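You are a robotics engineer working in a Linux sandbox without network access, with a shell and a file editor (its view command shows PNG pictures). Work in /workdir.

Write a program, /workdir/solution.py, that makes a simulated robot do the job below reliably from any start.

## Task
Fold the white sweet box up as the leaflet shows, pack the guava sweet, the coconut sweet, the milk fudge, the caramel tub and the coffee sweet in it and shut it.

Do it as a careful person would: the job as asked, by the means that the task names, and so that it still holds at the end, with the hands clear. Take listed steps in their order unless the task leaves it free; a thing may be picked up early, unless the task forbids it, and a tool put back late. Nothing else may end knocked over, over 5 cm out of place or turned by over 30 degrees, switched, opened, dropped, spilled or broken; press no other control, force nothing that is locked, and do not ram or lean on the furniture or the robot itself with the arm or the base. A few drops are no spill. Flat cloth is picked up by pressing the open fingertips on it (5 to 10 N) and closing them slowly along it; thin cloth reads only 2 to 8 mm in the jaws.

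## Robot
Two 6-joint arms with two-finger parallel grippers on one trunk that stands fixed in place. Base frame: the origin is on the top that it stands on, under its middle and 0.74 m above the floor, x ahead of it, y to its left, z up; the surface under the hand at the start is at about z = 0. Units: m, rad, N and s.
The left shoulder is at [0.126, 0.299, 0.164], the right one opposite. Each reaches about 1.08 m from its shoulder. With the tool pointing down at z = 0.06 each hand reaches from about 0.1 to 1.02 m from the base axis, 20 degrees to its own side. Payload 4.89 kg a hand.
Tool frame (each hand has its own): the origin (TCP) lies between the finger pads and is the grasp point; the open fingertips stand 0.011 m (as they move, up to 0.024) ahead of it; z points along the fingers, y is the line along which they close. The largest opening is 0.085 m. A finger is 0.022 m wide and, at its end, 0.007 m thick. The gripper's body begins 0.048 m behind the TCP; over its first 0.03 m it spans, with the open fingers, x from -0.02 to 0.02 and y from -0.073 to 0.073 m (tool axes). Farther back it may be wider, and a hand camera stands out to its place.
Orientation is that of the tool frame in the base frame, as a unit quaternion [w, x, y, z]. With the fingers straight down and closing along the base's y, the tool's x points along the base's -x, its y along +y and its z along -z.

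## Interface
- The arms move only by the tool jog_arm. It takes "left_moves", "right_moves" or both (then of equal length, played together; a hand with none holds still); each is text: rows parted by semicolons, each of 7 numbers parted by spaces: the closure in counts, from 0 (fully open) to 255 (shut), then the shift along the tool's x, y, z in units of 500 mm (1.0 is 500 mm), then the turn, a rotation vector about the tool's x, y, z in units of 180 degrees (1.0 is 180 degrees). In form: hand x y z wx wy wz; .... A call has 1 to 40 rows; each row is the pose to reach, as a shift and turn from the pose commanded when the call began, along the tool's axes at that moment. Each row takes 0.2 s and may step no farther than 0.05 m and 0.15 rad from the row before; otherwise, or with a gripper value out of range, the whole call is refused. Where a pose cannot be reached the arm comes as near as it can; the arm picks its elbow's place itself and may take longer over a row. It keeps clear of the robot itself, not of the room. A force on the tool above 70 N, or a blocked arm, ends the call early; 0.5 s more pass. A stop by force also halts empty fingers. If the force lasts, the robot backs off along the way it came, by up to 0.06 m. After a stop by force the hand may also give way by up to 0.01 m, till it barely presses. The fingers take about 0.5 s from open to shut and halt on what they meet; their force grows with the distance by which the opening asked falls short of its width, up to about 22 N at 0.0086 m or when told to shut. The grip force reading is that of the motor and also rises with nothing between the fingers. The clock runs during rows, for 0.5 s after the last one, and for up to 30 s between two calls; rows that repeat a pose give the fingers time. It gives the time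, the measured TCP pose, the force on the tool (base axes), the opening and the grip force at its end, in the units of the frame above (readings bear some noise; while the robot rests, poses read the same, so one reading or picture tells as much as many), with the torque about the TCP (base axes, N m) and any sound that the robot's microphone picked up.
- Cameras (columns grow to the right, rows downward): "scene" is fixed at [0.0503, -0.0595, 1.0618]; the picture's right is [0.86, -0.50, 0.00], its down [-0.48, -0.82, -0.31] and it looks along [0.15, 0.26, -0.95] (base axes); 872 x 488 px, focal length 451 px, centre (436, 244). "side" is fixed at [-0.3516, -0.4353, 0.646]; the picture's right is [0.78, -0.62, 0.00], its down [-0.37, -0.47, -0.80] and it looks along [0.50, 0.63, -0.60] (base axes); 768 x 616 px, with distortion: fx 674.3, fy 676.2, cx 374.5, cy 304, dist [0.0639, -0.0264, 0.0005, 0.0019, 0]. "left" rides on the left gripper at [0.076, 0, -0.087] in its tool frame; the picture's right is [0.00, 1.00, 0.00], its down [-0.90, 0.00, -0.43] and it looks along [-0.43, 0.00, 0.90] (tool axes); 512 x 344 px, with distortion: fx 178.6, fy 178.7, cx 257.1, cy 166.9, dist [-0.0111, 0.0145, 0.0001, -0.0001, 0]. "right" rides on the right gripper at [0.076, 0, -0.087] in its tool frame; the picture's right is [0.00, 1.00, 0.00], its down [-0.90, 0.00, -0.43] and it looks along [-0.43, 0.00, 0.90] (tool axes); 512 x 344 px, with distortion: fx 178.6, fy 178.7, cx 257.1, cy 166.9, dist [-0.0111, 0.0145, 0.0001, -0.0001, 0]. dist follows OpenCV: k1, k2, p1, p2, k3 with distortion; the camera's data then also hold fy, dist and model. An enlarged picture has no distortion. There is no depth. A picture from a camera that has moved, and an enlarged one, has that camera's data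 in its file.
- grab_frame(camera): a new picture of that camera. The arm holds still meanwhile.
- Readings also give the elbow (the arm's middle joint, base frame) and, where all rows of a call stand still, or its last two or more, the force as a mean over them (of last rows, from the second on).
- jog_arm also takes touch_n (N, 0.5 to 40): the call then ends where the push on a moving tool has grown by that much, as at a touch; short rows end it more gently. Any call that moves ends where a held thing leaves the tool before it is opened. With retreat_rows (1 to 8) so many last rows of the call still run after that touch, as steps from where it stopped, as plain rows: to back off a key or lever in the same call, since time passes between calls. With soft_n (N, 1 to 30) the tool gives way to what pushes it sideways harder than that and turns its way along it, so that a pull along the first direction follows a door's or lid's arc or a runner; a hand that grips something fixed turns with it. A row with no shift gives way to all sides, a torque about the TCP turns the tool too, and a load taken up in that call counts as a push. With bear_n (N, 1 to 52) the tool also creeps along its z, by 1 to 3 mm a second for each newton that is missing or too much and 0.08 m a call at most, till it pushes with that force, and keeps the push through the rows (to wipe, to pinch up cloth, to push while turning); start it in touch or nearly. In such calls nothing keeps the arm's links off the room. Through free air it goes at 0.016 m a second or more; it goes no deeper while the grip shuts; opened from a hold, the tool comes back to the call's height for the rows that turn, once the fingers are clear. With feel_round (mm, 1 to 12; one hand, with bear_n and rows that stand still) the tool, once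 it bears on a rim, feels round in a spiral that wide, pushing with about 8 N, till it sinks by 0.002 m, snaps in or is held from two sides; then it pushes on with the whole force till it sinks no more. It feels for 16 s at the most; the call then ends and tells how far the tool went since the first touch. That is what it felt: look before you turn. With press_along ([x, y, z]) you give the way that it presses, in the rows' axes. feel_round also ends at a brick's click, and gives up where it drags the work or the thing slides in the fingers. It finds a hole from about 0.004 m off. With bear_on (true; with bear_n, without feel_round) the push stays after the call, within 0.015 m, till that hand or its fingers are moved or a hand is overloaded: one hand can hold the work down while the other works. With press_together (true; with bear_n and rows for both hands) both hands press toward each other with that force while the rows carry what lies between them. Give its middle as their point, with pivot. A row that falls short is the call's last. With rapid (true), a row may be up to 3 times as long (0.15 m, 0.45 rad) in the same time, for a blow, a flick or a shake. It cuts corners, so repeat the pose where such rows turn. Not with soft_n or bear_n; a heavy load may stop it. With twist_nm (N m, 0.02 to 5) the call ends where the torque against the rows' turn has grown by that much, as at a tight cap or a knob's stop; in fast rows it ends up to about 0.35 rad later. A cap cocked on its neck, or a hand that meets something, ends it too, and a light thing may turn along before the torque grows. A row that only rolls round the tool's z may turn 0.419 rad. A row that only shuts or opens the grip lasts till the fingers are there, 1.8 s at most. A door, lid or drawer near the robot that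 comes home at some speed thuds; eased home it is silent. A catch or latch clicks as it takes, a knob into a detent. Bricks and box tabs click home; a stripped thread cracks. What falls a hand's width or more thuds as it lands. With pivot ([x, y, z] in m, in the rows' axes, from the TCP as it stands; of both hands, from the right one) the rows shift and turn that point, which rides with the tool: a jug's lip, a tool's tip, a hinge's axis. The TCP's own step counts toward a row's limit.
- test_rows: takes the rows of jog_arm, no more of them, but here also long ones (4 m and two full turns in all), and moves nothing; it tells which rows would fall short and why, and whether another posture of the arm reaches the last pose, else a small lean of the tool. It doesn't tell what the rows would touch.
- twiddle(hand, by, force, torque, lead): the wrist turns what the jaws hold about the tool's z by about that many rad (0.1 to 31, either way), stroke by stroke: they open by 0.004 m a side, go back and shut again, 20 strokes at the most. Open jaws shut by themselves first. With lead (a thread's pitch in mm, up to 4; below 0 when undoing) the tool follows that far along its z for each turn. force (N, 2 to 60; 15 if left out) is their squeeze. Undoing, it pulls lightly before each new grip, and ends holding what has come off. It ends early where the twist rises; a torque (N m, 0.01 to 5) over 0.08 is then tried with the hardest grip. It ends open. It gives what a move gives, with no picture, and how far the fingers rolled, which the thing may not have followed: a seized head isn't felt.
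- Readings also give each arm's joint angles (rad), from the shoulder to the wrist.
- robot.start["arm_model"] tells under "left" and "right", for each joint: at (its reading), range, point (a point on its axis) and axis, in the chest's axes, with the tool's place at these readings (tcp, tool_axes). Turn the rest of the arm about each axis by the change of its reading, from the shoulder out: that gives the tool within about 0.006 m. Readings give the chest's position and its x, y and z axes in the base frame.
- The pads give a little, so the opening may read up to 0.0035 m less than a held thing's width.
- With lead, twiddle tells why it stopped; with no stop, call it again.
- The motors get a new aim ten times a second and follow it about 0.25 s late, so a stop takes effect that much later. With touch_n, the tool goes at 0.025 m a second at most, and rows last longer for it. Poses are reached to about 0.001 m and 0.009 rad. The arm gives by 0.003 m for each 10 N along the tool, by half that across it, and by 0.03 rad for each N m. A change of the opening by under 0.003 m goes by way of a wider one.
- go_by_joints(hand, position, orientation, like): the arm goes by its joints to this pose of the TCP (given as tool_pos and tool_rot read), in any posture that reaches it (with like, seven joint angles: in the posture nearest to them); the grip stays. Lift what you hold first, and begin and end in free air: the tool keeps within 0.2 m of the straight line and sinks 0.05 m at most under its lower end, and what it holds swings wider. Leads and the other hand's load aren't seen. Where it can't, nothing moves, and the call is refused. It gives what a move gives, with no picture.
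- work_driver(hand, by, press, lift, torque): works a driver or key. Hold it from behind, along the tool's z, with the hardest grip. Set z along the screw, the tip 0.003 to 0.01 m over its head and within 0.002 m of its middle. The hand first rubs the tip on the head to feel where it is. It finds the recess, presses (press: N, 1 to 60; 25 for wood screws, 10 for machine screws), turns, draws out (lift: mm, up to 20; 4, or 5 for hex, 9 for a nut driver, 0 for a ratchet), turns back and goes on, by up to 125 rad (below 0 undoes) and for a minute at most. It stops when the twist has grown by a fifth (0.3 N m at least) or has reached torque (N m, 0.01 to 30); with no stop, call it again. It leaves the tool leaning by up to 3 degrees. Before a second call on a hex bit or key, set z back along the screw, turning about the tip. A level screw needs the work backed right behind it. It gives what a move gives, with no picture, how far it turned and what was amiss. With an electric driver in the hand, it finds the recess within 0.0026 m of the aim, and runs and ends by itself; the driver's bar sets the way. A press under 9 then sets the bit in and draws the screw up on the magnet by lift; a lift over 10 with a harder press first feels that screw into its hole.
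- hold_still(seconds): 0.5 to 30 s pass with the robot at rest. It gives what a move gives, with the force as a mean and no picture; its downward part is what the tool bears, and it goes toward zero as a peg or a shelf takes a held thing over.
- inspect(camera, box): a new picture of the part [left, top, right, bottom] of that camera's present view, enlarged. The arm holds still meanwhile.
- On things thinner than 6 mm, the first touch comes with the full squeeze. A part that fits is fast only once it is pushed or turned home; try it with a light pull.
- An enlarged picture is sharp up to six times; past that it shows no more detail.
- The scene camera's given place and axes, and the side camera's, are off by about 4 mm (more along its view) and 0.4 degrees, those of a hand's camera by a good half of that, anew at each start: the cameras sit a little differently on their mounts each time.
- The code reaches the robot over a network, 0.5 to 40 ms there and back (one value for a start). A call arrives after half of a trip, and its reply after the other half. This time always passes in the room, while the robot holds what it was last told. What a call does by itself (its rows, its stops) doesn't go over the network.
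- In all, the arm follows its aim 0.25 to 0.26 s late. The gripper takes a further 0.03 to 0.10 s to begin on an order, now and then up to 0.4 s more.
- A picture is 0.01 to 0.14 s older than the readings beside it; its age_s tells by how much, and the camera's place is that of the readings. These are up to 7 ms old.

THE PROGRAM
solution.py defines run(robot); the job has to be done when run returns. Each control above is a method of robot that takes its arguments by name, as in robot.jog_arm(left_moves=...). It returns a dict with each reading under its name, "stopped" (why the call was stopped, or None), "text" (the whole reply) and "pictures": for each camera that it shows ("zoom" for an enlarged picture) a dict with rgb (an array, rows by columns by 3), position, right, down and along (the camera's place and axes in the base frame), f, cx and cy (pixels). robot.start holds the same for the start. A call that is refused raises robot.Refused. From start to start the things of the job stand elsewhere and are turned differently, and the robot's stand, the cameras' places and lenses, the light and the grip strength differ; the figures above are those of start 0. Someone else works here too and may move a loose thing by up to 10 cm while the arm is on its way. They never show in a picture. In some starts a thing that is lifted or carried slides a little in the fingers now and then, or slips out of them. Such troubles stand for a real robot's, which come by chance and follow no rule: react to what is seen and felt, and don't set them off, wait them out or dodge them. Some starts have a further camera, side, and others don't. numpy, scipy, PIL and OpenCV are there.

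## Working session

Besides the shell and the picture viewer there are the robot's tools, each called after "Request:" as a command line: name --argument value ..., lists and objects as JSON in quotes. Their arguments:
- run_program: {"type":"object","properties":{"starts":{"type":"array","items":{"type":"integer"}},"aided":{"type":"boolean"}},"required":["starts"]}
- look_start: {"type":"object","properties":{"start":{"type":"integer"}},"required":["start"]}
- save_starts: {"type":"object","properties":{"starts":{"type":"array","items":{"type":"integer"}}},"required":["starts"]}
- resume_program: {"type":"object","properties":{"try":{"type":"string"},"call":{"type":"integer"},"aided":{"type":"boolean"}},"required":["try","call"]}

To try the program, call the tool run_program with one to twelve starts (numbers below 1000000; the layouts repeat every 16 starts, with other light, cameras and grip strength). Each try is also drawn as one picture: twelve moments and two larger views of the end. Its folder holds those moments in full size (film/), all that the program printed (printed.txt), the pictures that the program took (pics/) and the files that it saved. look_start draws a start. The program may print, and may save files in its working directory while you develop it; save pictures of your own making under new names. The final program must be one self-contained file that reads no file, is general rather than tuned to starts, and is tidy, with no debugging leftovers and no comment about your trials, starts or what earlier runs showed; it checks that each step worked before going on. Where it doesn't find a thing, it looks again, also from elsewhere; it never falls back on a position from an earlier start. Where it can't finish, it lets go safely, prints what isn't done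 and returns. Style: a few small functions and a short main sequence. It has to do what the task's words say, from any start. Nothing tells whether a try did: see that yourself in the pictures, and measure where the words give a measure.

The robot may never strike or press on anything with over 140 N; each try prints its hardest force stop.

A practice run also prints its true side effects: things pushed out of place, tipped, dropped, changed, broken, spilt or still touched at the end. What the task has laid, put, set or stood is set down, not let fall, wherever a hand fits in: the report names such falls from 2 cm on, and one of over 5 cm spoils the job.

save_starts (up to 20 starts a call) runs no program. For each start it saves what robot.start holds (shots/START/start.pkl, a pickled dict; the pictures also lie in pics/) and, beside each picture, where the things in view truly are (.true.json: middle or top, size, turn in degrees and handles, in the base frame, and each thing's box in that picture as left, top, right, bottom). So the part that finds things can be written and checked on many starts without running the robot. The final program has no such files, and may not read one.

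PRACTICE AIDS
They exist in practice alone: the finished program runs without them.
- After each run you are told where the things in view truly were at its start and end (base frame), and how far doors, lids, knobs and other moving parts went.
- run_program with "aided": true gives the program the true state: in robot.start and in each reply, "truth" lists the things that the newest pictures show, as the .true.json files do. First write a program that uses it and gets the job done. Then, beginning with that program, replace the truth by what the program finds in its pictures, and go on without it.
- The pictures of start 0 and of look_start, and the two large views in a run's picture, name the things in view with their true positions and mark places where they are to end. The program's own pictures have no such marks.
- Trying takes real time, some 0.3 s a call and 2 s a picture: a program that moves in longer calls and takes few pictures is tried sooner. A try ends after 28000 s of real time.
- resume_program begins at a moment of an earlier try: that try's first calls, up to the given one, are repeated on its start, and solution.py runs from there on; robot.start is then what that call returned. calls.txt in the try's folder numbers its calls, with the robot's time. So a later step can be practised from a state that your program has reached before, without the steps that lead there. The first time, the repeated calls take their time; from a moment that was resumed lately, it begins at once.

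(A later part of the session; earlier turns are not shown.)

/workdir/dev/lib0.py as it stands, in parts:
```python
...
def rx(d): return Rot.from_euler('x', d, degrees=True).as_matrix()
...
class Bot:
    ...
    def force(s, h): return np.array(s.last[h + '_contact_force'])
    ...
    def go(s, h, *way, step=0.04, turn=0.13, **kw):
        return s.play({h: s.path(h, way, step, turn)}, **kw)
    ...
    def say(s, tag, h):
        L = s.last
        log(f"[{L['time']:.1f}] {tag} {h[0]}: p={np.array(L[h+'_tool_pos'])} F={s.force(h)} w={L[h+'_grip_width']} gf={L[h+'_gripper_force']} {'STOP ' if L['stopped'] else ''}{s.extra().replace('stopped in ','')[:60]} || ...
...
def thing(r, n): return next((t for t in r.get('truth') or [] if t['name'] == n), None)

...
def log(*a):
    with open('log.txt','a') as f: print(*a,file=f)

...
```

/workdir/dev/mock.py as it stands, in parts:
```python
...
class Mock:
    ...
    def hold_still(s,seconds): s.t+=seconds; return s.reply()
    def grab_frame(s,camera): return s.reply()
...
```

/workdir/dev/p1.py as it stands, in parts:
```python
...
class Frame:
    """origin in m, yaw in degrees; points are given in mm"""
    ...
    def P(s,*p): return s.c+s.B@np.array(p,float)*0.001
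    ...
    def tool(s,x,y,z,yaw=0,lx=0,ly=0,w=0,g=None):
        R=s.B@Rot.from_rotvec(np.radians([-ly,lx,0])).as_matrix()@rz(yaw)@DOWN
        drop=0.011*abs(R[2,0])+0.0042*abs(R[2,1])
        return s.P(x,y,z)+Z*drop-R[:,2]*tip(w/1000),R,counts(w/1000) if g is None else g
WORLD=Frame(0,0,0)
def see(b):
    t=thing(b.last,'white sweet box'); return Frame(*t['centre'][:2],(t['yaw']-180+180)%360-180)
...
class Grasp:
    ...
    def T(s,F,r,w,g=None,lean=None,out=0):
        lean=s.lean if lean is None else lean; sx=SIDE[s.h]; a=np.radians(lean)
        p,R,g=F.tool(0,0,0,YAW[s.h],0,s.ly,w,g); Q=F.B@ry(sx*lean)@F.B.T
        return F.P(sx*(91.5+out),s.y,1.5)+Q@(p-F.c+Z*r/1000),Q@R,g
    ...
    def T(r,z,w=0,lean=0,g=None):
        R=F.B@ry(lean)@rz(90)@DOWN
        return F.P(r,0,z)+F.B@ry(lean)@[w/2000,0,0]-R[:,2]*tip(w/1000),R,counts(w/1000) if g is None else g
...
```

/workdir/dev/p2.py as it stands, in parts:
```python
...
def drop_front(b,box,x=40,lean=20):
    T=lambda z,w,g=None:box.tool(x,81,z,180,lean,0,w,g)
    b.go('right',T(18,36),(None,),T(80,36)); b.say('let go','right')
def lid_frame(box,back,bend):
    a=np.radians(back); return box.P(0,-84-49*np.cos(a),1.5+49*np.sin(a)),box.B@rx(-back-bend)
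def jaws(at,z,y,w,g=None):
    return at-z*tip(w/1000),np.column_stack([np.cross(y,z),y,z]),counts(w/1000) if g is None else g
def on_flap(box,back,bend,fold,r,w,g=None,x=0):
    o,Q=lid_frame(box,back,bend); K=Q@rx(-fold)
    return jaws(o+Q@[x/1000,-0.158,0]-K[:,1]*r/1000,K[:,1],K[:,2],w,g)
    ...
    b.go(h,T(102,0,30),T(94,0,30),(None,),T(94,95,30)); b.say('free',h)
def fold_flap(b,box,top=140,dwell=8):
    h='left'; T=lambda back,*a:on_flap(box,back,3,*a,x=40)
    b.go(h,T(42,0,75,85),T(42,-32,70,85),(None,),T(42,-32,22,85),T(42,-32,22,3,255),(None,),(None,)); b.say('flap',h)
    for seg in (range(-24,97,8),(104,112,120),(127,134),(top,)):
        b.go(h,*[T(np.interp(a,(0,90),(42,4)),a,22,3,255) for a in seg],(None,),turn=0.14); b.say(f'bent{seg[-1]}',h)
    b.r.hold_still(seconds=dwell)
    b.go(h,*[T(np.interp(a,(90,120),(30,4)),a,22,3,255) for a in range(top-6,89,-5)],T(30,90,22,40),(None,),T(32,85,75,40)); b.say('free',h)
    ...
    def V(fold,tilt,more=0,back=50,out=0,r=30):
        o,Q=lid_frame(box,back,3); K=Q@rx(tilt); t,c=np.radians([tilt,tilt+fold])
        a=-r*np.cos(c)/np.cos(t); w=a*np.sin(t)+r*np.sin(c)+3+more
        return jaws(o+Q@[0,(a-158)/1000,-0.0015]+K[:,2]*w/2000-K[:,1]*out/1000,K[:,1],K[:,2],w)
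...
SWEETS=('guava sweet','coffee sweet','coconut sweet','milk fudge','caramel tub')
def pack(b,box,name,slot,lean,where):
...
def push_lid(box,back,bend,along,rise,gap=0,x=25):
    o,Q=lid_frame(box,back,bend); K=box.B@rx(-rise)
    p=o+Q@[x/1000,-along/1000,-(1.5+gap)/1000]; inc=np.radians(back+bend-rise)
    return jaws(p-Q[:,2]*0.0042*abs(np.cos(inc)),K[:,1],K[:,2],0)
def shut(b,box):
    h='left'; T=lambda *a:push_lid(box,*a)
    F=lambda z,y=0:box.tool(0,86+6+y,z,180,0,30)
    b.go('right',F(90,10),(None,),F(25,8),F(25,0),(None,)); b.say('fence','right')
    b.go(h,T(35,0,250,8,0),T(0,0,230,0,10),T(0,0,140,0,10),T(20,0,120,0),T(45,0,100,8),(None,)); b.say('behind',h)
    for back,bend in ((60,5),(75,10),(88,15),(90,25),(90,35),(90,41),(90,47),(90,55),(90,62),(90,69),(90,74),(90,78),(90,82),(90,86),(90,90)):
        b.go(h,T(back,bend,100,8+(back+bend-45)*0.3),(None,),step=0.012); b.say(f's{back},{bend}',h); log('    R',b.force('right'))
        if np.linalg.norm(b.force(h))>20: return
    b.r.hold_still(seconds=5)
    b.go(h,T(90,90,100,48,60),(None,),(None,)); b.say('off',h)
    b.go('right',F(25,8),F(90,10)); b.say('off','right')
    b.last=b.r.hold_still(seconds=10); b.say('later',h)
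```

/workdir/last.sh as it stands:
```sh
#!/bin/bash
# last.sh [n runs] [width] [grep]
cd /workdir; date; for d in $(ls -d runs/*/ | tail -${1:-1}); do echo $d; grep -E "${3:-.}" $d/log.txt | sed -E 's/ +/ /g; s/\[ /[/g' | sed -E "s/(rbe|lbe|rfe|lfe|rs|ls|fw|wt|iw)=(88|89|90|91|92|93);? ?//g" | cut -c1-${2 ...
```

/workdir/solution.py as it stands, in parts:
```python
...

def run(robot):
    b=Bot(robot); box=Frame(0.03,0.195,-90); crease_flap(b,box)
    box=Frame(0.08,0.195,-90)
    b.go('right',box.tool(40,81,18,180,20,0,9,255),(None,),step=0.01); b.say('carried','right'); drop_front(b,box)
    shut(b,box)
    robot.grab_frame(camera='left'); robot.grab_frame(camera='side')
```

```bash
cd /workdir; python3 - <<'E'
s=open('dev/p2.py').read()
a=s.index("def fold_flap"); e=s.index("SWEETS=")
s=s[:a]+'''def fold_flap(b,box,top=100,dwell=3):
    h='left'; T=lambda back,*a:on_flap(box,back,3,*a,x=40)
    b.go(h,T(42,0,75,85),T(42,-32,70,85),(None,),T(42,-32,22,85),T(42,-32,22,3,255),(None,),(None,)); b.say('flap',h)
    b.go(h,*[T(np.interp(a,(40,top),(42,28)),a,22,3,255) for a in np.linspace(-24,top,18)],(None,),turn=0.14); b.say('bent',h)
    b.r.hold_still(seconds=dwell)
    b.go(h,*[T(np.interp(a,(65,top),(38,28)),a,22,3,255) for a in np.linspace(top,65,6)],T(38,60,22,40),(None,),T(38,60,75,40)); b.say('free',h)
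'''+s[e:]
a=s.index("def shut")
s=s[:a]+'''def fork(box,slope,fold,tilt,more=0,out=0,r=26,x=25):
    o,Q=lid_frame(box,88,92-slope); K=Q@rx(tilt); t,c=np.radians([tilt,tilt+fold])
    a=-r*np.cos(c)/np.cos(t); w=a*np.sin(t)+r*np.sin(c)+3+more
    return jaws(o+Q@[x/1000,(a-158)/1000,-0.0015]+K[:,2]*w/2000-K[:,1]*out/1000,K[:,1],K[:,2],w)
def lower_lid(b,box):
    h='left'; T=lambda *a:push_lid(box,*a)
    F=lambda z,y=0:box.tool(25,86+6+y,z,0,0,30)
    b.go('right',F(90,10),(None,),F(25,8),F(25,0),(None,)); b.say('fence','right')
    b.go(h,T(35,0,250,8,0),T(0,0,230,0,10),T(0,0,140,0,10),T(20,0,120,0),T(45,0,100,8),(None,)); b.say('behind',h)
    for seg in (((60,5),(75,10),(88,15),(90,25),(90,35),(90,41)),((90,47),),((90,54),(90,60),(90,66))):
        b.go(h,*[T(back,bend,np.interp(bend,(25,66),(100,80)),8+(back+bend-45)*0.25) for back,bend in seg],(None,),step=0.015); b.say(f's{seg[-1]}',h)
        if np.linalg.norm(b.force(h))>12: return
def tuck(b,box):
    h='right'; V=lambda *a,**k:fork(box,*a,**k)
    b.go(h,box.tool(25,125,40,0,0,30),box.tool(25,135,110,0,0,30,60),V(22,60,55,40,40),V(22,60,55,40,8),V(22,60,55,40),(None,)); b.say('on lid',h)
    B=lambda y,z:jaws(box.P(25,y,z),box.B@rx(-25)[:,1],box.B@rx(-25)[:,2],0)
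    b.go('left',push_lid(box,90,66,70,36,15),B(-105,85),B(-100,36),B(-92,36),B(-88,36),(None,)); b.say('back fence','left')
    for a in ((22,60,55,15),(22,60,55),(22,72,50),(21,85,44),(20,95,40),(19,103,36),(16,103,36),(13,103,36),(11,100,38)):
        b.go(h,V(*a),(None,),(None,)); b.say(f'v{a}',h); log('     L',b.force('left'))
    b.go(h,V(11,100,38,12),V(11,90,55,12),V(11,90,65,15),(None,)); b.say('let flap go',h)
    for s in (7,4,2,0,-1):
        b.go(h,V(s,90,65,15),(None,)); b.say(f'press{s}',h)
    b.r.hold_still(seconds=5)
    b.go('left',B(-120,40),B(-200,100)); b.say('off','left')
    b.go(h,V(-1,90,65,15,60)); b.say('off',h)
    b.last=b.r.hold_still(seconds=15); b.say('later',h)
'''
open('dev/p2.py','w').write(s)
open('dev/e24.py','w').write('''
def run(robot):
    b=Bot(robot); box=Frame(0.03,0.195,-90); fold_flap(b,box)
    box=Frame(0.1,0.195,-90); where={n:thing(b.last,n) or thing(robot.start,n) for n in SWEETS}
    b.go('left',WORLD.tool(-280,200,260,-90,-70))
    b.go('right',box.tool(40,81,18,180,20,0,9,255),(None,),step=0.01); b.say('carried','right'); drop_front(b,box)
    b.go('right',WORLD.tool(250,150,130,0,0,0),WORLD.tool(280,200,130,-90,0,0))
    where={n:thing(b.last,n) or where[n] for n in SWEETS}
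    for n,slot,lean in zip(SWEETS,((-30,28),(30,28),(-52,-29),(0,-29),(52,-29)),(20,10,20,10,0)): pack(b,box,n,slot,lean,where)
    if not hasattr(robot,'n') or not isinstance(robot.n,int): box=see(b)
    lower_lid(b,box); tuck(b,box)
    robot.grab_frame(camera='right'); robot.grab_frame(camera='side')
''')
E
cat dev/lib0.py dev/p1.py dev/p2.py dev/e24.py > solution.py; cd dev; python3 mock.py 036_start12:271.5 2>&1 | tail -40
```

```text
TIGHT 29 (-0.051, 'palm/table', 'left', 7, ((-0.287), (0.17), (-0.017))) ['run:353', 'lower_lid:325', 'go:61']
start 036_start12:271.5 time 130 calls 51
```

Request:
resume_program --try "036_start12" --call 117 --aided true

```text
start 12: the program ran to its end; ended at 410 s after 56 calls; force stops 0; side effects: sweet box lid is still touched; picture: runs/039_start12/film.png
truly, at the start (base frame, m): white sweet box middle [0.085, 0.176, 0.002], turned -179.0 degrees; guava sweet middle [0.299, 0.297, 0.018], turned -86.0 degrees; white sweet box inside top [0.085, 0.175, 0.003], turned -179.0 degrees; coconut sweet middle [0.299, 0.207, 0.018], turned -90.0 degrees; milk fudge middle [0.298, 0.117, 0.018], turned -96.0 degrees; caramel tub middle [0.298, 0.027, 0.018], turned -90.0 degrees; coffee sweet middle [0.298, -0.063, 0.018], turned -87.0 degrees; sweet box leaflet middle [0.513, 0.045, 0.133], turned -73.0 degrees; yellow face cloth middle [0.356, 0.613, 0.02], its own corners [[0.258, 0.627, 0.003], [0.335, 0.555, 0.003], [0.529, 0.632, 0.003], [0.325, 0.723, 0.005]], 34% lying open; sweets board middle [0.298, 0.117, 0.005], turned -90.0 degrees; white sweet box left front ear middle [0.2, 0.288, 0.002], turned to -0.0 degrees (shut 90.0, open 0.0); white sweet box left back ear middle [0.203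, 0.07, 0.002], turned to 0.0 degrees (shut 90.0, open 0.0); white sweet box left lid wing middle [0.195, -0.037, 0.002], turned to 0.0 degrees (shut 90.0, open 0.0)
truly, at the end (base frame, m): white sweet box middle [0.1, 0.195, 0.002], turned 90.0 degrees; white sweet box inside top [0.099, 0.195, 0.003], turned 90.0 degrees; coconut sweet middle [0.308, 0.203, 0.018], turned -116.0 degrees; coffee sweet middle [0.13, 0.167, 0.012], turned -91.0 degrees; white sweet box wall top middle [0.181, 0.196, 0.051], turned to 87.5 degrees (shut 90.0, open 0.0); white sweet box lid flap middle [0.188, 0.196, 0.084], turned to -5.2 degrees (shut 90.0, open 0.0); white sweet box inner wall middle [0.177, 0.196, 0.027], turned to 91.7 degrees (shut 90.0, open 0.0); white sweet box front wall middle [0.185, 0.196, 0.026], turned to 89.4 degrees (shut 90.0, open 0.0); white sweet box left front ear middle [0.181, 0.133, 0.026], turned to 89.6 degrees (shut 90.0, open 0.0); white sweet box lid middle [0.091, 0.195, 0.064], turned to 83.3 degrees (shut 90.0, open 0.0); white sweet box left lid wing middle [0.098, 0.108, 0.046], turned to 88.1 degrees (shut 90.0, open 0.0); white sweet box left side middle [0.101, 0.104, 0.026], turned to 90.1 degrees (shut 90.0, open 0.0); white sweet box right lid wing middle [0.097, 0.282, 0.046], turned to 90.2 degrees (shut 90.0, open 0.0); white sweet box right side middle [0.1, 0.287, 0.026], turned to 90.2 degrees (shut 90.0, open 0.0); sweets board middle [0.298, 0.117, 0.005], turned -90.0 degrees; white sweet box back wall middle [0.015, 0.195, 0.026], turned to 86.5 degrees (shut 90.0, open 0.0)
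truly, parts that move: white sweet box left front ear turns from 90 (shut) to 0 (open) degrees: -0 at the start, -0 to 89.6 on the way, 89.6 at the end; white sweet box left back ear turns from 90 (shut) to 0 (open) degrees: 0 at the start, 0 to 93 on the way, 89.4 at the end; white sweet box left lid wing turns from 90 (shut) to 0 (open) degrees: 0 at the start, 0 to 88.9 on the way, 88.1 at the end; white sweet box wall top turns from 90 (shut) to 0 (open) degrees: 87.9 at the start, 87.5 to 88 on the way, 87.5 at the end; white sweet box inner wall turns from 90 (shut) to 0 (open) degrees: 92.7 at the start, 91.7 to 92.7 on the way, 91.7 at the end; white sweet box front wall turns from 90 (shut) to 0 (open) degrees: 89.5 at the start, 89.4 to 89.7 on the way, 89.4 at the end; white sweet box left side turns from 90 (shut) to 0 (open) degrees: 90.1 at the start, 90.1 to 90.1 on the way, 90.1 at the end; white sweet box lid flap turns from 90 (shut) to 0 (open) degrees: -34.7 at the start, -34.7 to 99.5 on the way, -5.2 at the end
```

```bash
cd /workdir; ./last.sh 1 220 | grep -vE "\] (grip|above|down|up) "
```

```text
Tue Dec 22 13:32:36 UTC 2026
runs/039_start12/
restored /workdir/runs/036_start12/states.txt
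[276.6] flap l: p=[-0.2466 0.1575 0.1548] F=[0.6 -0.5 0.9] w=0.0028 gf=33.4 || BOX [30, 195, 2] 90 t0; lf=-31; l=2; llw=89; 
[281.0] bent l: p=[-0.2017 0.156 0.1417] F=[-2.6 1.4 2. ] w=0.0031 gf=34.1 || BOX [30, 195, 2] 90 t0; lf=100; llw=89; l=3; rlw=91
[287.1] free l: p=[-0.1943 0.1553 0.2315] F=[1. 0.1 0.5] w=0.0401 gf=0.0 || BOX [30, 195, 2] 90 t0; lf=56; llw=89; l=2; 
[292.0] carried r: p=[0.1816 0.148 0.0443] F=[-0.3 0.1 0.5] w=0.0098 gf=39.1 || BOX [101, 195, 2] 90 t0; bw=37
[293.3] let go r: p=[0.1811 0.1468 0.1055] F=[0.8 0.4 0.5] w=0.0363 gf=0.0 || BOX [101, 195, 2] 90 t0; lf=56
 SHORT right 0.0052 
 SHORT right 0.0042 
[352.2] fence r: p=[0.2097 0.1688 0.0467] F=[-0.5 1. -0.5] w=0.0002 gf=31.0 || BOX [104, 195, 2] 90 t0; lf=56
[356.0] behind l: p=[-0.1108 0.1697 0.1087] F=[0.5 0.9 0.3] w=0.0001 gf=30.7 || BOX [104, 195, 2] 90 t0; l=2; lf=56; llw=89; rlw=91
[359.9] s(90, 41) l: p=[0.0582 0.1695 0.1343] F=[-0.2 -0.9 1.3] w=0.0001 gf=31.2 || BOX [106, 194, 2] 90 t0; l=39; llw=89; lf=56; bw=90
[360.9] s(90, 47) l: p=[0.0633 0.1688 0.1262] F=[-0.2 0.2 1.6] w=0.0001 gf=31.5 || BOX [106, 194, 2] 90 t0; l=45; llw=89; lf=56; bw=90
[362.2] s(90, 66) l: p=[0.0695 0.1686 0.103 ] F=[-9. -0.6 6.1] w=0.0001 gf=31.2 || BOX [103, 195, 2] 90 t0; l=70; llw=88; lf=6; bw=84; 
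[364.6] on lid r: p=[0.1909 0.1713 0.1061] F=[-0.1 -0.5 1.4] w=0.0825 gf=0.5 || BOX [99, 195, 2] 90 t0; lf=15; l=69; llw=88; bw=89; 
[366.9] back fence l: p=[-0.0058 0.1699 0.0464] F=[-0.1 -0.1 1. ] w=0.0001 gf=31.4 || BOX [102, 195, 2] 90 t0; lf=15; bw=90; l=67
[368.1] v(22, 60, 55, 15) r: p=[0.1799 0.1717 0.1157] F=[-0.2 -0.6 0.4] w=0.0575 gf=0.1 || BOX [103, 195, 2] 90 t0; lf=15; bw=90; l=67; 
 L [-0.1 0.4 -0.9]
[369.6] v(22, 60, 55) r: p=[0.1738 0.1716 0.1193] F=[1.1 0. 0.8] w=0.0427 gf=0.9 STOP row 3 (right hand): the held thing left the tool; the comman || BOX [102, 196, 2] 90 t0; lf=-12; bw=90; l=68; 
 L [-0.8 0.4 -0.4]
[371.3] v(22, 72, 50) r: p=[0.1716 0.17 0.1186] F=[0.5 0.6 1.4] w=0.0401 gf=1.4 || BOX [102, 196, 2] 90 t0; lf=-12; bw=90; l=68; 
 L [-1.3 -0.3 0.4]
[372.4] v(21, 85, 44) r: p=[0.1715 0.1695 0.113 ] F=[1.5 0.5 1.2] w=0.0401 gf=1.2 || BOX [103, 195, 2] 90 t0; lf=-8; bw=89; l=69; 
 L [-0.9 -0.2 0. ]
[374.1] v(20, 95, 40) r: p=[0.1714 0.1688 0.109 ] F=[2.5 -0.1 2. ] w=0.0353 gf=0.4 || BOX [103, 195, 2] 90 t0; lf=-11; bw=89; l=71; 
 L [-2.2 -0.1 -0.3]
[375.3] v(19, 103, 36) r: p=[0.1713 0.1691 0.1044] F=[1.1 0. 0.6] w=0.0353 gf=1.0 || BOX [103, 195, 2] 90 t0; lf=-8; bw=89; l=71; 
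 L [-0.8 0.1 -0.4]
[376.4] v(16, 103, 36) r: p=[0.1746 0.1695 0.0961] F=[-0.2 0.5 0.3] w=0.0353 gf=0.7 || BOX [103, 195, 2] 90 t0; lf=-8; bw=90; l=74; 
 L [-0.5 -0.5 0.5]
[377.6] v(13, 103, 36) r: p=[0.1767 0.1704 0.0885] F=[-0.4 -1.2 0.8] w=0.0353 gf=1.2 || BOX [102, 196, 2] 90 t0; lf=-8; bw=90; l=76; 
 L [-0.7 -0.6 -1.2]
[378.8] v(11, 100, 38) r: p=[0.1786 0.1708 0.084 ] F=[1.1 -0.4 3.7] w=0.0356 gf=1.0 || BOX [102, 196, 2] 90 t0; lf=-10; bw=90; l=78; 
 L [0.1 0.1 1. ]
[381.3] let flap go r: p=[0.1611 0.1707 0.0753] F=[3.9 -0.6 2.3] w=0.0803 gf=2.8 || BOX [103, 196, 2] 90 t0; lf=-27; bw=88; l=82; llw=88
[382.3] press7 r: p=[0.1626 0.1716 0.0642] F=[4.1 -0.3 1.1] w=0.0803 gf=2.1 || BOX [103, 196, 2] 91 t0; lf=-27; bw=87; l=87; llw=88
[383.2] press4 r: p=[0.1631 0.1712 0.0579] F=[4.1 -0.7 -0.4] w=0.0803 gf=2.2 || BOX [103, 196, 2] 91 t0; lf=-26; bw=87; l=90; llw=88
[384.2] press2 r: p=[0.1637 0.1711 0.0519] F=[4.5 0.4 0. ] w=0.0803 gf=2.4 || BOX [103, 196, 2] 91 t0; lf=-26; bw=87; l=92; llw=88
[385.1] press0 r: p=[0.1636 0.1708 0.0478] F=[5.8 -0.9 1.8] w=0.0809 gf=3.2 || BOX [102, 196, 2] 90 t0; lf=-20; bw=87; l=92; llw=88
[386.1] press-1 r: p=[0.1641 0.1708 0.0461] F=[4.5 0.1 3.3] w=0.081 gf=3.9 || BOX [102, 196, 2] 90 t0; lf=-15; bw=87; l=92; llw=88
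[393.1] off l: p=[-0.117 0.1698 0.111 ] F=[0.1 -0.3 0.3] w=0.0001 gf=31.4 || BOX [101, 196, 2] 90 t0; lf=-14; l=92; llw=88; rlw=90
[394.0] off r: p=[0.17 0.1706 0.0668] F=[-0.9 -0.2 1.3] w=0.0794 gf=0.4 STOP row 2 (right hand): the held thing left the tool; the comman || BOX [100, 195, 2] 90 t0; lf=-5; l=83; llw=88; rlw=90
[409.6] later r: p=[0.1698 0.1698 0.066 ] F=[0.2 0.1 -0.4] w=0.0794 gf=0.0 || BOX [100, 195, 2] 90 t0; lf=-5; l=83; llw=88; rlw=90
```

```bash
cd /workdir; ./last.sh 1 130 "\] (grip|above|down|up) "; python3 dev/side.py 039 356 375 left,right x0=-0.01; python3 - <<'E'
import json
for l in open('/workdir/runs/039_start12/states.txt'):
    s=json.loads(l)
    for t in s['truth']:
        if t['name']=='coconut sweet': print(s['time'],t['centre'],t['yaw'])
E
```

```text
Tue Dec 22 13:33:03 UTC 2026
runs/039_start12/
[302.2] grip guava sweet r: p=[0.2995 0.2882 0.037 ] F=[0.5 1.6 -0.2] w=0.0362 gf=38.0 || BOX [101, 195, 2] 90 t0; lf=56; 
[304.9] above r: p=[0.1301 0.2174 0.1206] F=[0.4 -0.4 0.5] w=0.0362 gf=38.4 || BOX [101, 195, 2] 90 t0; bw=37
[306.7] down r: p=[0.1278 0.217 0.0328] F=[-0.5 0.6 -0.4] w=0.0362 gf=38.2 || BOX [101, 195, 2] 90 t0; bw=37; 
[308.6] up r: p=[0.1268 0.2185 0.1204] F=[0.1 0.7 -0.1] w=0.0428 gf=0.0 || BOX [104, 195, 2] 90 t0; bw=37
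[312.4] grip coffee sweet r: p=[0.2982 -0.0686 0.0378] F=[0.5 1. 0.3] w=0.034 gf=39.2 || BOX [104, 195, 2] 90 t0; lf=56; 
[315.7] above r: p=[0.1287 0.1574 0.1199] F=[-0.4 -0.5 -0.6] w=0.034 gf=38.9 || BOX [104, 195, 2] 90 t0; bw=37; 
[317.5] down r: p=[0.1293 0.1609 0.0322] F=[0.1 1.4 -0.8] w=0.034 gf=39.1 || BOX [104, 195, 2] 90 t0; bw=37; 
[319.2] up r: p=[0.1287 0.159 0.1192] F=[0.2 0.9 -1.1] w=0.0409 gf=0.0 || BOX [104, 195, 2] 90 t0; bw=37; 
[322.7] grip coconut sweet r: p=[0.2979 0.1986 0.0383] F=[-0.1 -0.5 -0.2] w=0.0475 gf=39.0 || BOX [104, 195, 2] 90 t0; lf=56; 
[324.9] above r: p=[0.1349 0.2303 0.1185] F=[-0.7 0. 0. ] w=0.0 gf=29.6 STOP row 9 (right hand): the held thing left the tool; the
[326.9] down r: p=[0.0723 0.2393 0.0311] F=[-0.6 0.3 -0.4] w=0.0 gf=29.8 || BOX [104, 195, 2] 90 t0; bw=37; 
[328.6] up r: p=[0.0726 0.2386 0.118 ] F=[0.2 -0.9 0. ] w=0.0556 gf=0.0 || BOX [104, 195, 2] 90 t0; bw=37; rlw=91; l=2
[332.5] grip milk fudge r: p=[0.2972 0.1129 0.0366] F=[-0.2 -0.7 0.3] w=0.0441 gf=38.8 || BOX [104, 195, 2] 90 t0; lf=56; 
[335.4] above r: p=[0.0726 0.1877 0.1148] F=[0.5 0. 0.3] w=0.0441 gf=38.7 || BOX [104, 195, 2] 90 t0; bw=37; 
[337.2] down r: p=[0.0735 0.1905 0.0302] F=[0. 0.4 0.1] w=0.0441 gf=38.8 || BOX [104, 195, 2] 90 t0; bw=37; 
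[338.9] up r: p=[0.075 0.1918 0.1183] F=[-0.4 0.1 0.1] w=0.0509 gf=0.1 || BOX [104, 195, 2] 90 t0; bw=37; 
[343.0] grip caramel tub r: p=[0.3006 0.0278 0.0346] F=[-0.4 -0.1 -0.2] w=0.0478 gf=38.4 || BOX [104, 195, 2] 90 t0; lf=56; l=2
[346.2] above r: p=[0.0705 0.1403 0.1145] F=[-0.5 -0.4 -1.1] w=0.0478 gf=38.6 || BOX [104, 195, 2] 90 t0; bw=37; llw=89; 
[347.9] down r: p=[0.0715 0.141 0.03 ] F=[-0.3 -0.3 0.2] w=0.0478 gf=38.5 || BOX [104, 195, 2] 90 t0; bw=37; 
[349.7] up r: p=[0.0727 0.1421 0.1154] F=[-0.8 0.6 1. ] w=0.0551 gf=0.0 || BOX [104, 195, 2] 90 t0; bw=37; llw=89; 
276.6 [0.299, 0.207, 0.018] -90.0
281.0 [0.299, 0.207, 0.018] -90.0
287.1 [0.299, 0.207, 0.018] -90.0
289.8 [0.299, 0.207, 0.018] -90.0
292.0 [0.299, 0.207, 0.018] -90.0
293.3 [0.299, 0.207, 0.018] -90.0
299.1 [0.299, 0.207, 0.018] -90.0
302.2 [0.299, 0.207, 0.018] -90.0
304.9 [0.299, 0.207, 0.018] -90.0
306.7 [0.299, 0.207, 0.018] -90.0
308.6 [0.299, 0.207, 0.018] -90.0
312.4 [0.299, 0.207, 0.018] -90.0
315.7 [0.299, 0.207, 0.018] -90.0
317.5 [0.299, 0.207, 0.018] -90.0
319.2 [0.299, 0.207, 0.018] -90.0
322.7 [0.298, 0.205, 0.02] -90.0
324.9 [0.308, 0.203, 0.018] -116.0
326.9 [0.308, 0.203, 0.018] -116.0
328.6 [0.308, 0.203, 0.018] -116.0
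332.5 [0.308, 0.203, 0.018] -116.0
335.4 [0.308, 0.203, 0.018] -116.0
337.2 [0.308, 0.203, 0.018] -116.0
338.9 [0.308, 0.203, 0.018] -116.0
343.0 [0.308, 0.203, 0.018] -116.0
346.2 [0.308, 0.203, 0.018] -116.0
347.9 [0.308, 0.203, 0.018] -116.0
349.7 [0.308, 0.203, 0.018] -116.0
352.2 [0.308, 0.203, 0.018] -116.0
356.0 [0.308, 0.203, 0.018] -116.0
359.9 [0.308, 0.203, 0.018] -116.0
360.9 [0.308, 0.203, 0.018] -116.0
362.2 [0.308, 0.203, 0.018] -116.0
364.6 [0.308, 0.203, 0.018] -116.0
366.9 [0.308, 0.203, 0.018] -116.0
368.1 [0.308, 0.203, 0.018] -116.0
369.6 [0.308, 0.203, 0.018] -116.0
371.3 [0.308, 0.203, 0.018] -116.0
372.4 [0.308, 0.203, 0.018] -116.0
374.1 [0.308, 0.203, 0.018] -116.0
375.3 [0.308, 0.203, 0.018] -116.0
376.4 [0.308, 0.203, 0.018] -116.0
377.6 [0.308, 0.203, 0.018] -116.0
378.8 [0.308, 0.203, 0.018] -116.0
381.3 [0.308, 0.203, 0.018] -116.0
382.3 [0.308, 0.203, 0.018] -116.0
383.2 [0.308, 0.203, 0.018] -116.0
384.2 [0.308, 0.203, 0.018] -116.0
385.1 [0.308, 0.203, 0.018] -116.0
386.1 [0.308, 0.203, 0.018] -116.0
393.1 [0.308, 0.203, 0.018] -116.0
394.0 [0.308, 0.203, 0.018] -116.0
```

View /workdir/pics/side039.png

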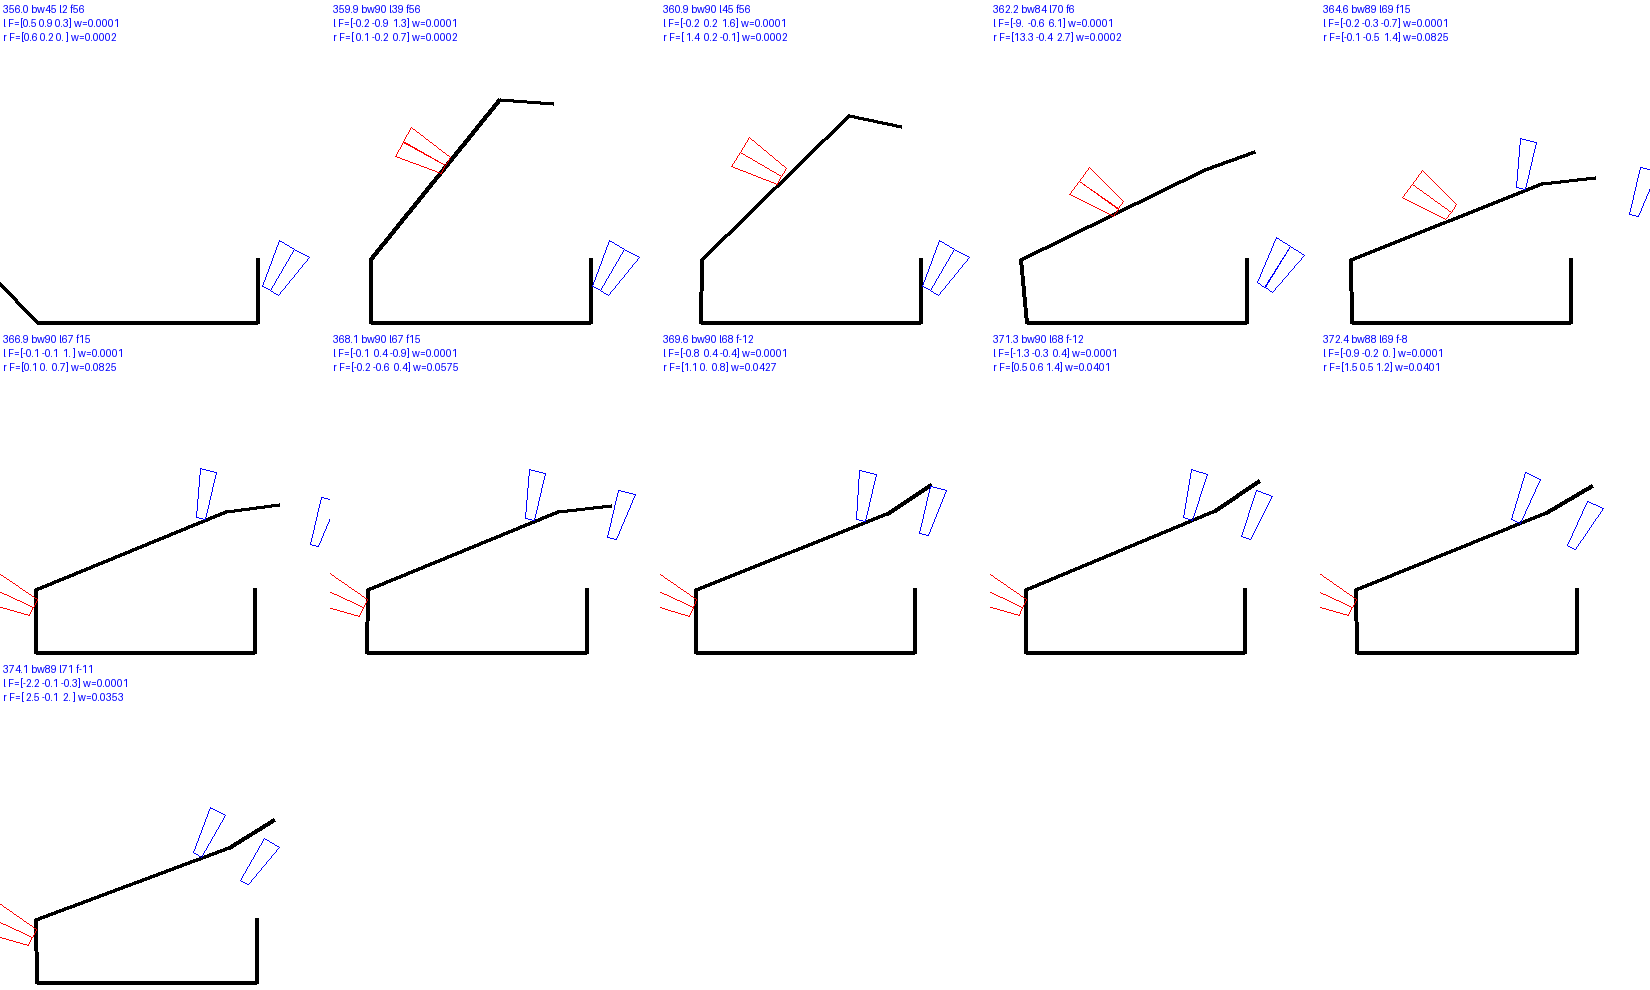

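```bash
cd /workdir; python3 - <<'E'
s=open('dev/p2.py').read()
s=s.replace('''    for seg in (((60,5),(75,10),(88,15),(90,25),(90,35),(90,41)),((90,47),),((90,54),(90,60),(90,66))):
''','''    for seg in (((60,5),(75,10),(88,15),(90,25),(90,37)),((90,47),),((90,54),(90,60),(90,66))):
        if seg[0]==(90,47): b.go('right',box.tool(25,125,40,0,0,30),box.tool(25,150,110,0,0,30,60))
''')
s=s.replace("b.go(h,box.tool(25,125,40,0,0,30),box.tool(25,135,110,0,0,30,60),V(22,60,55,40,40)","b.go(h,V(22,60,55,40,40)")
s=s.replace("b.go(h,V(-1,90,65,15,60)); b.say('off',h)","b.go(h,V(-1,90,65,15,60)); b.go(h,V(-1,90,65,15,120)); b.say('off',h)")
open('dev/p2.py','w').write(s)
open('dev/e25.py','w').write('''
def run(robot):
    b=Bot(robot); box=Frame(0.104,0.195,-90)
    lower_lid(b,box); tuck(b,box)
    robot.grab_frame(camera='right'); robot.grab_frame(camera='side')
''')
E
cat dev/lib0.py dev/p1.py dev/p2.py dev/e25.py > solution.py; grep " 349" runs/039_start12/calls.txt; cd dev; python3 mock.py 039_start12:349.7 2>&1 | tail -40
```

```text
145 349.7 s jog_arm
TIGHT 2 (-0.048, 'palm/table', 'left', 7, ((-0.283), (0.17), (-0.014))) ['run:347', 'lower_lid:325', 'go:61']
start 039_start12:349.7 time 57 calls 26
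```

Request:
resume_program --try "039_start12" --call 145 --aided true

```text
start 12: the program ran to its end; ended at 408 s after 30 calls; force stops 0; side effects: none; picture: runs/040_start12/film.png
truly, at the start (base frame, m): white sweet box middle [0.085, 0.176, 0.002], turned -179.0 degrees; guava sweet middle [0.299, 0.297, 0.018], turned -86.0 degrees; white sweet box inside top [0.085, 0.175, 0.003], turned -179.0 degrees; coconut sweet middle [0.299, 0.207, 0.018], turned -90.0 degrees; milk fudge middle [0.298, 0.117, 0.018], turned -96.0 degrees; caramel tub middle [0.298, 0.027, 0.018], turned -90.0 degrees; coffee sweet middle [0.298, -0.063, 0.018], turned -87.0 degrees; sweet box leaflet middle [0.513, 0.045, 0.133], turned -73.0 degrees; yellow face cloth middle [0.356, 0.613, 0.02], its own corners [[0.258, 0.627, 0.003], [0.335, 0.555, 0.003], [0.529, 0.632, 0.003], [0.325, 0.723, 0.005]], 34% lying open; sweets board middle [0.298, 0.117, 0.005], turned -90.0 degrees; white sweet box left front ear middle [0.2, 0.288, 0.002], turned to -0.0 degrees (shut 90.0, open 0.0); white sweet box left back ear middle [0.203, 0.07, 0.002], turned to 0.0 degrees (shut 90.0, open 0.0); white sweet box left lid wing middle [0.195, -0.037, 0.002], turned to 0.0 degrees (shut 90.0, open 0.0)
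truly, at the end (base frame, m): white sweet box middle [0.101, 0.197, 0.002], turned 93.0 degrees; guava sweet middle [0.091, 0.227, 0.012], turned -87.0 degrees; white sweet box inside top [0.099, 0.197, 0.003], turned 93.0 degrees; coconut sweet middle [0.027, 0.252, 0.027], turned -87.0 degrees; milk fudge middle [0.298, 0.117, 0.018], turned -96.0 degrees; caramel tub middle [0.298, 0.027, 0.018], turned -90.0 degrees; coffee sweet middle [0.04, 0.165, 0.012], turned -84.0 degrees; white sweet box wall top middle [0.182, 0.201, 0.051], turned to 87.4 degrees (shut 90.0, open 0.0); white sweet box lid middle [0.001, 0.192, 0.116], turned to 51.6 degrees (shut 90.0, open 0.0); white sweet box front wall middle [0.185, 0.201, 0.026], turned to 89.4 degrees (shut 90.0, open 0.0); white sweet box inner wall middle [0.178, 0.201, 0.027], turned to 91.8 degrees (shut 90.0, open 0.0); white sweet box left front ear middle [0.185, 0.139, 0.026], turned to 89.6 degrees (shut 90.0, open 0.0); white sweet box back wall middle [0.001, 0.192, 0.02], turned to 49.6 degrees (shut 90.0, open 0.0); white sweet box left lid wing middle [0.024, 0.105, 0.116], turned to 87.8 degrees (shut 90.0, open 0.0); white sweet box left back ear middle [0.023, 0.129, 0.026], turned to 88.7 degrees (shut 90.0, open 0.0); white sweet box right lid wing middle [0.015, 0.28, 0.116], turned to 89.4 degrees (shut 90.0, open 0.0)
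truly, parts that move: white sweet box left front ear turns from 90 (shut) to 0 (open) degrees: -0 at the start, -0 to 90.7 on the way, 89.6 at the end; white sweet box left back ear turns from 90 (shut) to 0 (open) degrees: 0 at the start, 0 to 93 on the way, 88.7 at the end; white sweet box left lid wing turns from 90 (shut) to 0 (open) degrees: 0 at the start, 0 to 88.9 on the way, 87.8 at the end; white sweet box wall top turns from 90 (shut) to 0 (open) degrees: 87.9 at the start, 87.3 to 88 on the way, 87.4 at the end; white sweet box inner wall turns from 90 (shut) to 0 (open) degrees: 92.7 at the start, 91.7 to 92.7 on the way, 91.8 at the end; white sweet box front wall turns from 90 (shut) to 0 (open) degrees: 89.5 at the start, 89.4 to 90.6 on the way, 89.4 at the end; white sweet box left side turns from 90 (shut) to 0 (open) degrees: 90.1 at the start, 89.9 to 90.1 on the way, 89.9 at the end; white sweet box lid flap turns from 90 (shut) to 0 (open) degrees: -34.7 at the start, -34.7 to 102.2 on the way, 47.1 at the end
```

```bash
cd /workdir; ./last.sh 1 200; python3 dev/side.py 040 362 420 left,right x0=-0.01,z1=0.17,H=230
```

```text
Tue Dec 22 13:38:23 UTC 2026
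runs/040_start12/
[350.3] fence r: p=[0.2085 0.1703 0.0463] F=[-0.3 0.1 0. ] w=0.0 gf=31.3 || BOX [104, 197, 2] 91 t0; wt=87; lbe=86; lf=55
[354.1] behind l: p=[-0.1112 0.1707 0.1076] F=[0. 0.2 0.3] w=0.0 gf=31.1 || BOX [104, 197, 2] 91 t0; wt=87; l=2; lf=55; llw=89; rlw=91
[357.8] s(90, 37) l: p=[0.0539 0.17 0.138 ] F=[-0.5 0.5 0.8] w=0.0 gf=31.9 || BOX [105, 197, 2] 91 t0; wt=87; l=36; llw=89; lf=55; bw=90
[360.1] s(90, 47) l: p=[0.0634 0.1705 0.1248] F=[-0.6 -1. 2.2] w=0.0 gf=31.1 || BOX [115, 198, 2] 93 t0; l=41; llw=89; lf=55; bw=90; wt=87; rlw=91; 
[361.5] s(90, 66) l: p=[0.0726 0.1712 0.0996] F=[0.6 -0.2 1.9] w=0.0 gf=31.1 || BOX [115, 198, 2] 93 t0; l=62; llw=89; lf=55; bw=90; wt=87; rlw=91
[363.2] on lid r: p=[0.1904 0.1728 0.1063] F=[-0.6 2.1 0.4] w=0.0829 gf=0.6 || BOX [115, 198, 2] 93 t0; lf=55; l=65; wt=87; llw=89; bw=90; 
[365.6] back fence l: p=[-0.0059 0.1709 0.0459] F=[0.2 0. 0.1] w=0.0 gf=31.5 || BOX [115, 198, 2] 93 t0; lf=55; bw=90; wt=87; l=65; 
[367.2] v(22, 60, 55, 15) r: p=[0.1789 0.1729 0.1181] F=[1.2 -2.2 4.8] w=0.0624 gf=22.0 || BOX [114, 199, 2] 93 t0; lf=64; bw=89; wt=87; l=64; 
 L [-0.1 0.4 0.1]
[368.4] v(22, 60, 55) r: p=[0.1724 0.1736 0.1226] F=[-0.1 -2.5 8.6] w=0.0609 gf=32.5 || BOX [115, 200, 2] 93 t0; lf=68; bw=84; wt=87; l=67; llw=89; 
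 L [0.3 -0.4 -0.1]
[369.5] v(22, 72, 50) r: p=[0.1717 0.1729 0.1203] F=[-0.8 1.5 8.8] w=0.058 gf=32.4 || BOX [115, 200, 2] 93 t0; lf=77; bw=84; wt=87; l=67; llw=89; 
 L [-0.1 -0.7 -0.5]
[370.7] v(21, 85, 44) r: p=[0.1719 0.1719 0.1154] F=[-0.6 2. 8.9] w=0.0538 gf=33.8 || BOX [114, 199, 2] 93 t0; lf=88; bw=84; wt=87; l=68; llw=89; 
 L [-0.4 0.2 -0.1]
[371.8] v(20, 95, 40) r: p=[0.172 0.1716 0.1117] F=[1.4 0.1 9.2] w=0.0507 gf=32.8 || BOX [114, 198, 1] 93 t0; lf=95; bw=84; wt=87; l=69; llw=88
 L [0.1 -0.3 0. ]
[373.0] v(19, 103, 36) r: p=[0.1723 0.1711 0.1078] F=[1.5 2. 10.2] w=0.0474 gf=36.7 || BOX [114, 198, 1] 93 t0; lf=102; bw=84; wt=87; l=70; llw=88
 L [-0.5 0.4 0.1]
[374.1] v(16, 103, 36) r: p=[0.1758 0.1717 0.0996] F=[2.4 -0.3 10.5] w=0.0474 gf=36.3 || BOX [114, 198, 1] 93 t0; lf=102; bw=85; wt=87; l=73; llw=88
 L [-0.2 0. 0.3]
[375.3] v(13, 103, 36) r: p=[0.178 0.1722 0.092 ] F=[2.2 0.3 10.3] w=0.0474 gf=36.4 || BOX [113, 199, 1] 93 t0; lf=102; bw=85; wt=87; l=75; llw=88
 L [0.9 0. -0.4]
[376.4] v(11, 100, 38) r: p=[0.1792 0.1729 0.0878] F=[1.9 2. 13.4] w=0.0487 gf=39.1 || BOX [113, 199, 1] 93 t0; lf=100; bw=86; wt=87; l=77; llw=88
 L [0.6 -0.1 -0.6]
[378.9] let flap go r: p=[0.1636 0.1717 0.0768] F=[9. -0.8 8.2] w=0.0828 gf=14.5 || BOX [103, 197, 3] 93 t1; lf=51; bw=86; l=81; llw=88
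[379.9] press7 r: p=[0.1651 0.1727 0.0674] F=[10. -2.1 7.6] w=0.0828 gf=14.1 || BOX [102, 198, 2] 93 t0; lf=51; bw=86; l=84; llw=88
[380.8] press4 r: p=[0.1654 0.1728 0.0604] F=[9.7 0.1 6.5] w=0.0826 gf=13.7 || BOX [101, 198, 2] 93 t0; lf=52; bw=87; l=86; llw=88
[381.8] press2 r: p=[0.1658 0.1729 0.0573] F=[9.1 -1.2 13.3] w=0.0826 gf=12.8 || BOX [101, 198, 2] 93 t0; wt=87; lf=52; bw=87; l=87; llw=88
[382.7] press0 r: p=[0.1659 0.1731 0.0541] F=[7.9 2.1 19.2] w=0.0827 gf=14.5 || BOX [101, 198, 2] 93 t0; wt=87; lf=49; bw=87; l=87; llw=88
[383.7] press-1 r: p=[0.1659 0.173 0.0525] F=[6.3 2.4 18.8] w=0.0827 gf=15.4 || BOX [101, 198, 2] 93 t0; wt=87; lf=46; bw=87; l=88; llw=88
[390.6] off l: p=[-0.1171 0.1712 0.1097] F=[-0.3 0. 0.1] w=0.0 gf=31.4 || BOX [101, 198, 1] 93 t0; wt=87; lf=45; l=88; llw=88; rlw=89
[392.6] off r: p=[0.2135 0.1725 0.1536] F=[0.2 0. -0.2] w=0.0806 gf=0.1 || BOX [101, 197, 2] 93 t0; wt=87; l=52; bw=51; llw=88; rlw=89
[408.2] later r: p=[0.2134 0.1726 0.1531] F=[0.2 -0.7 -0.2] w=0.0806 gf=0.1 || BOX [101, 197, 2] 93 t0; wt=87; l=52; bw=50; llw=88; rlw=89
```

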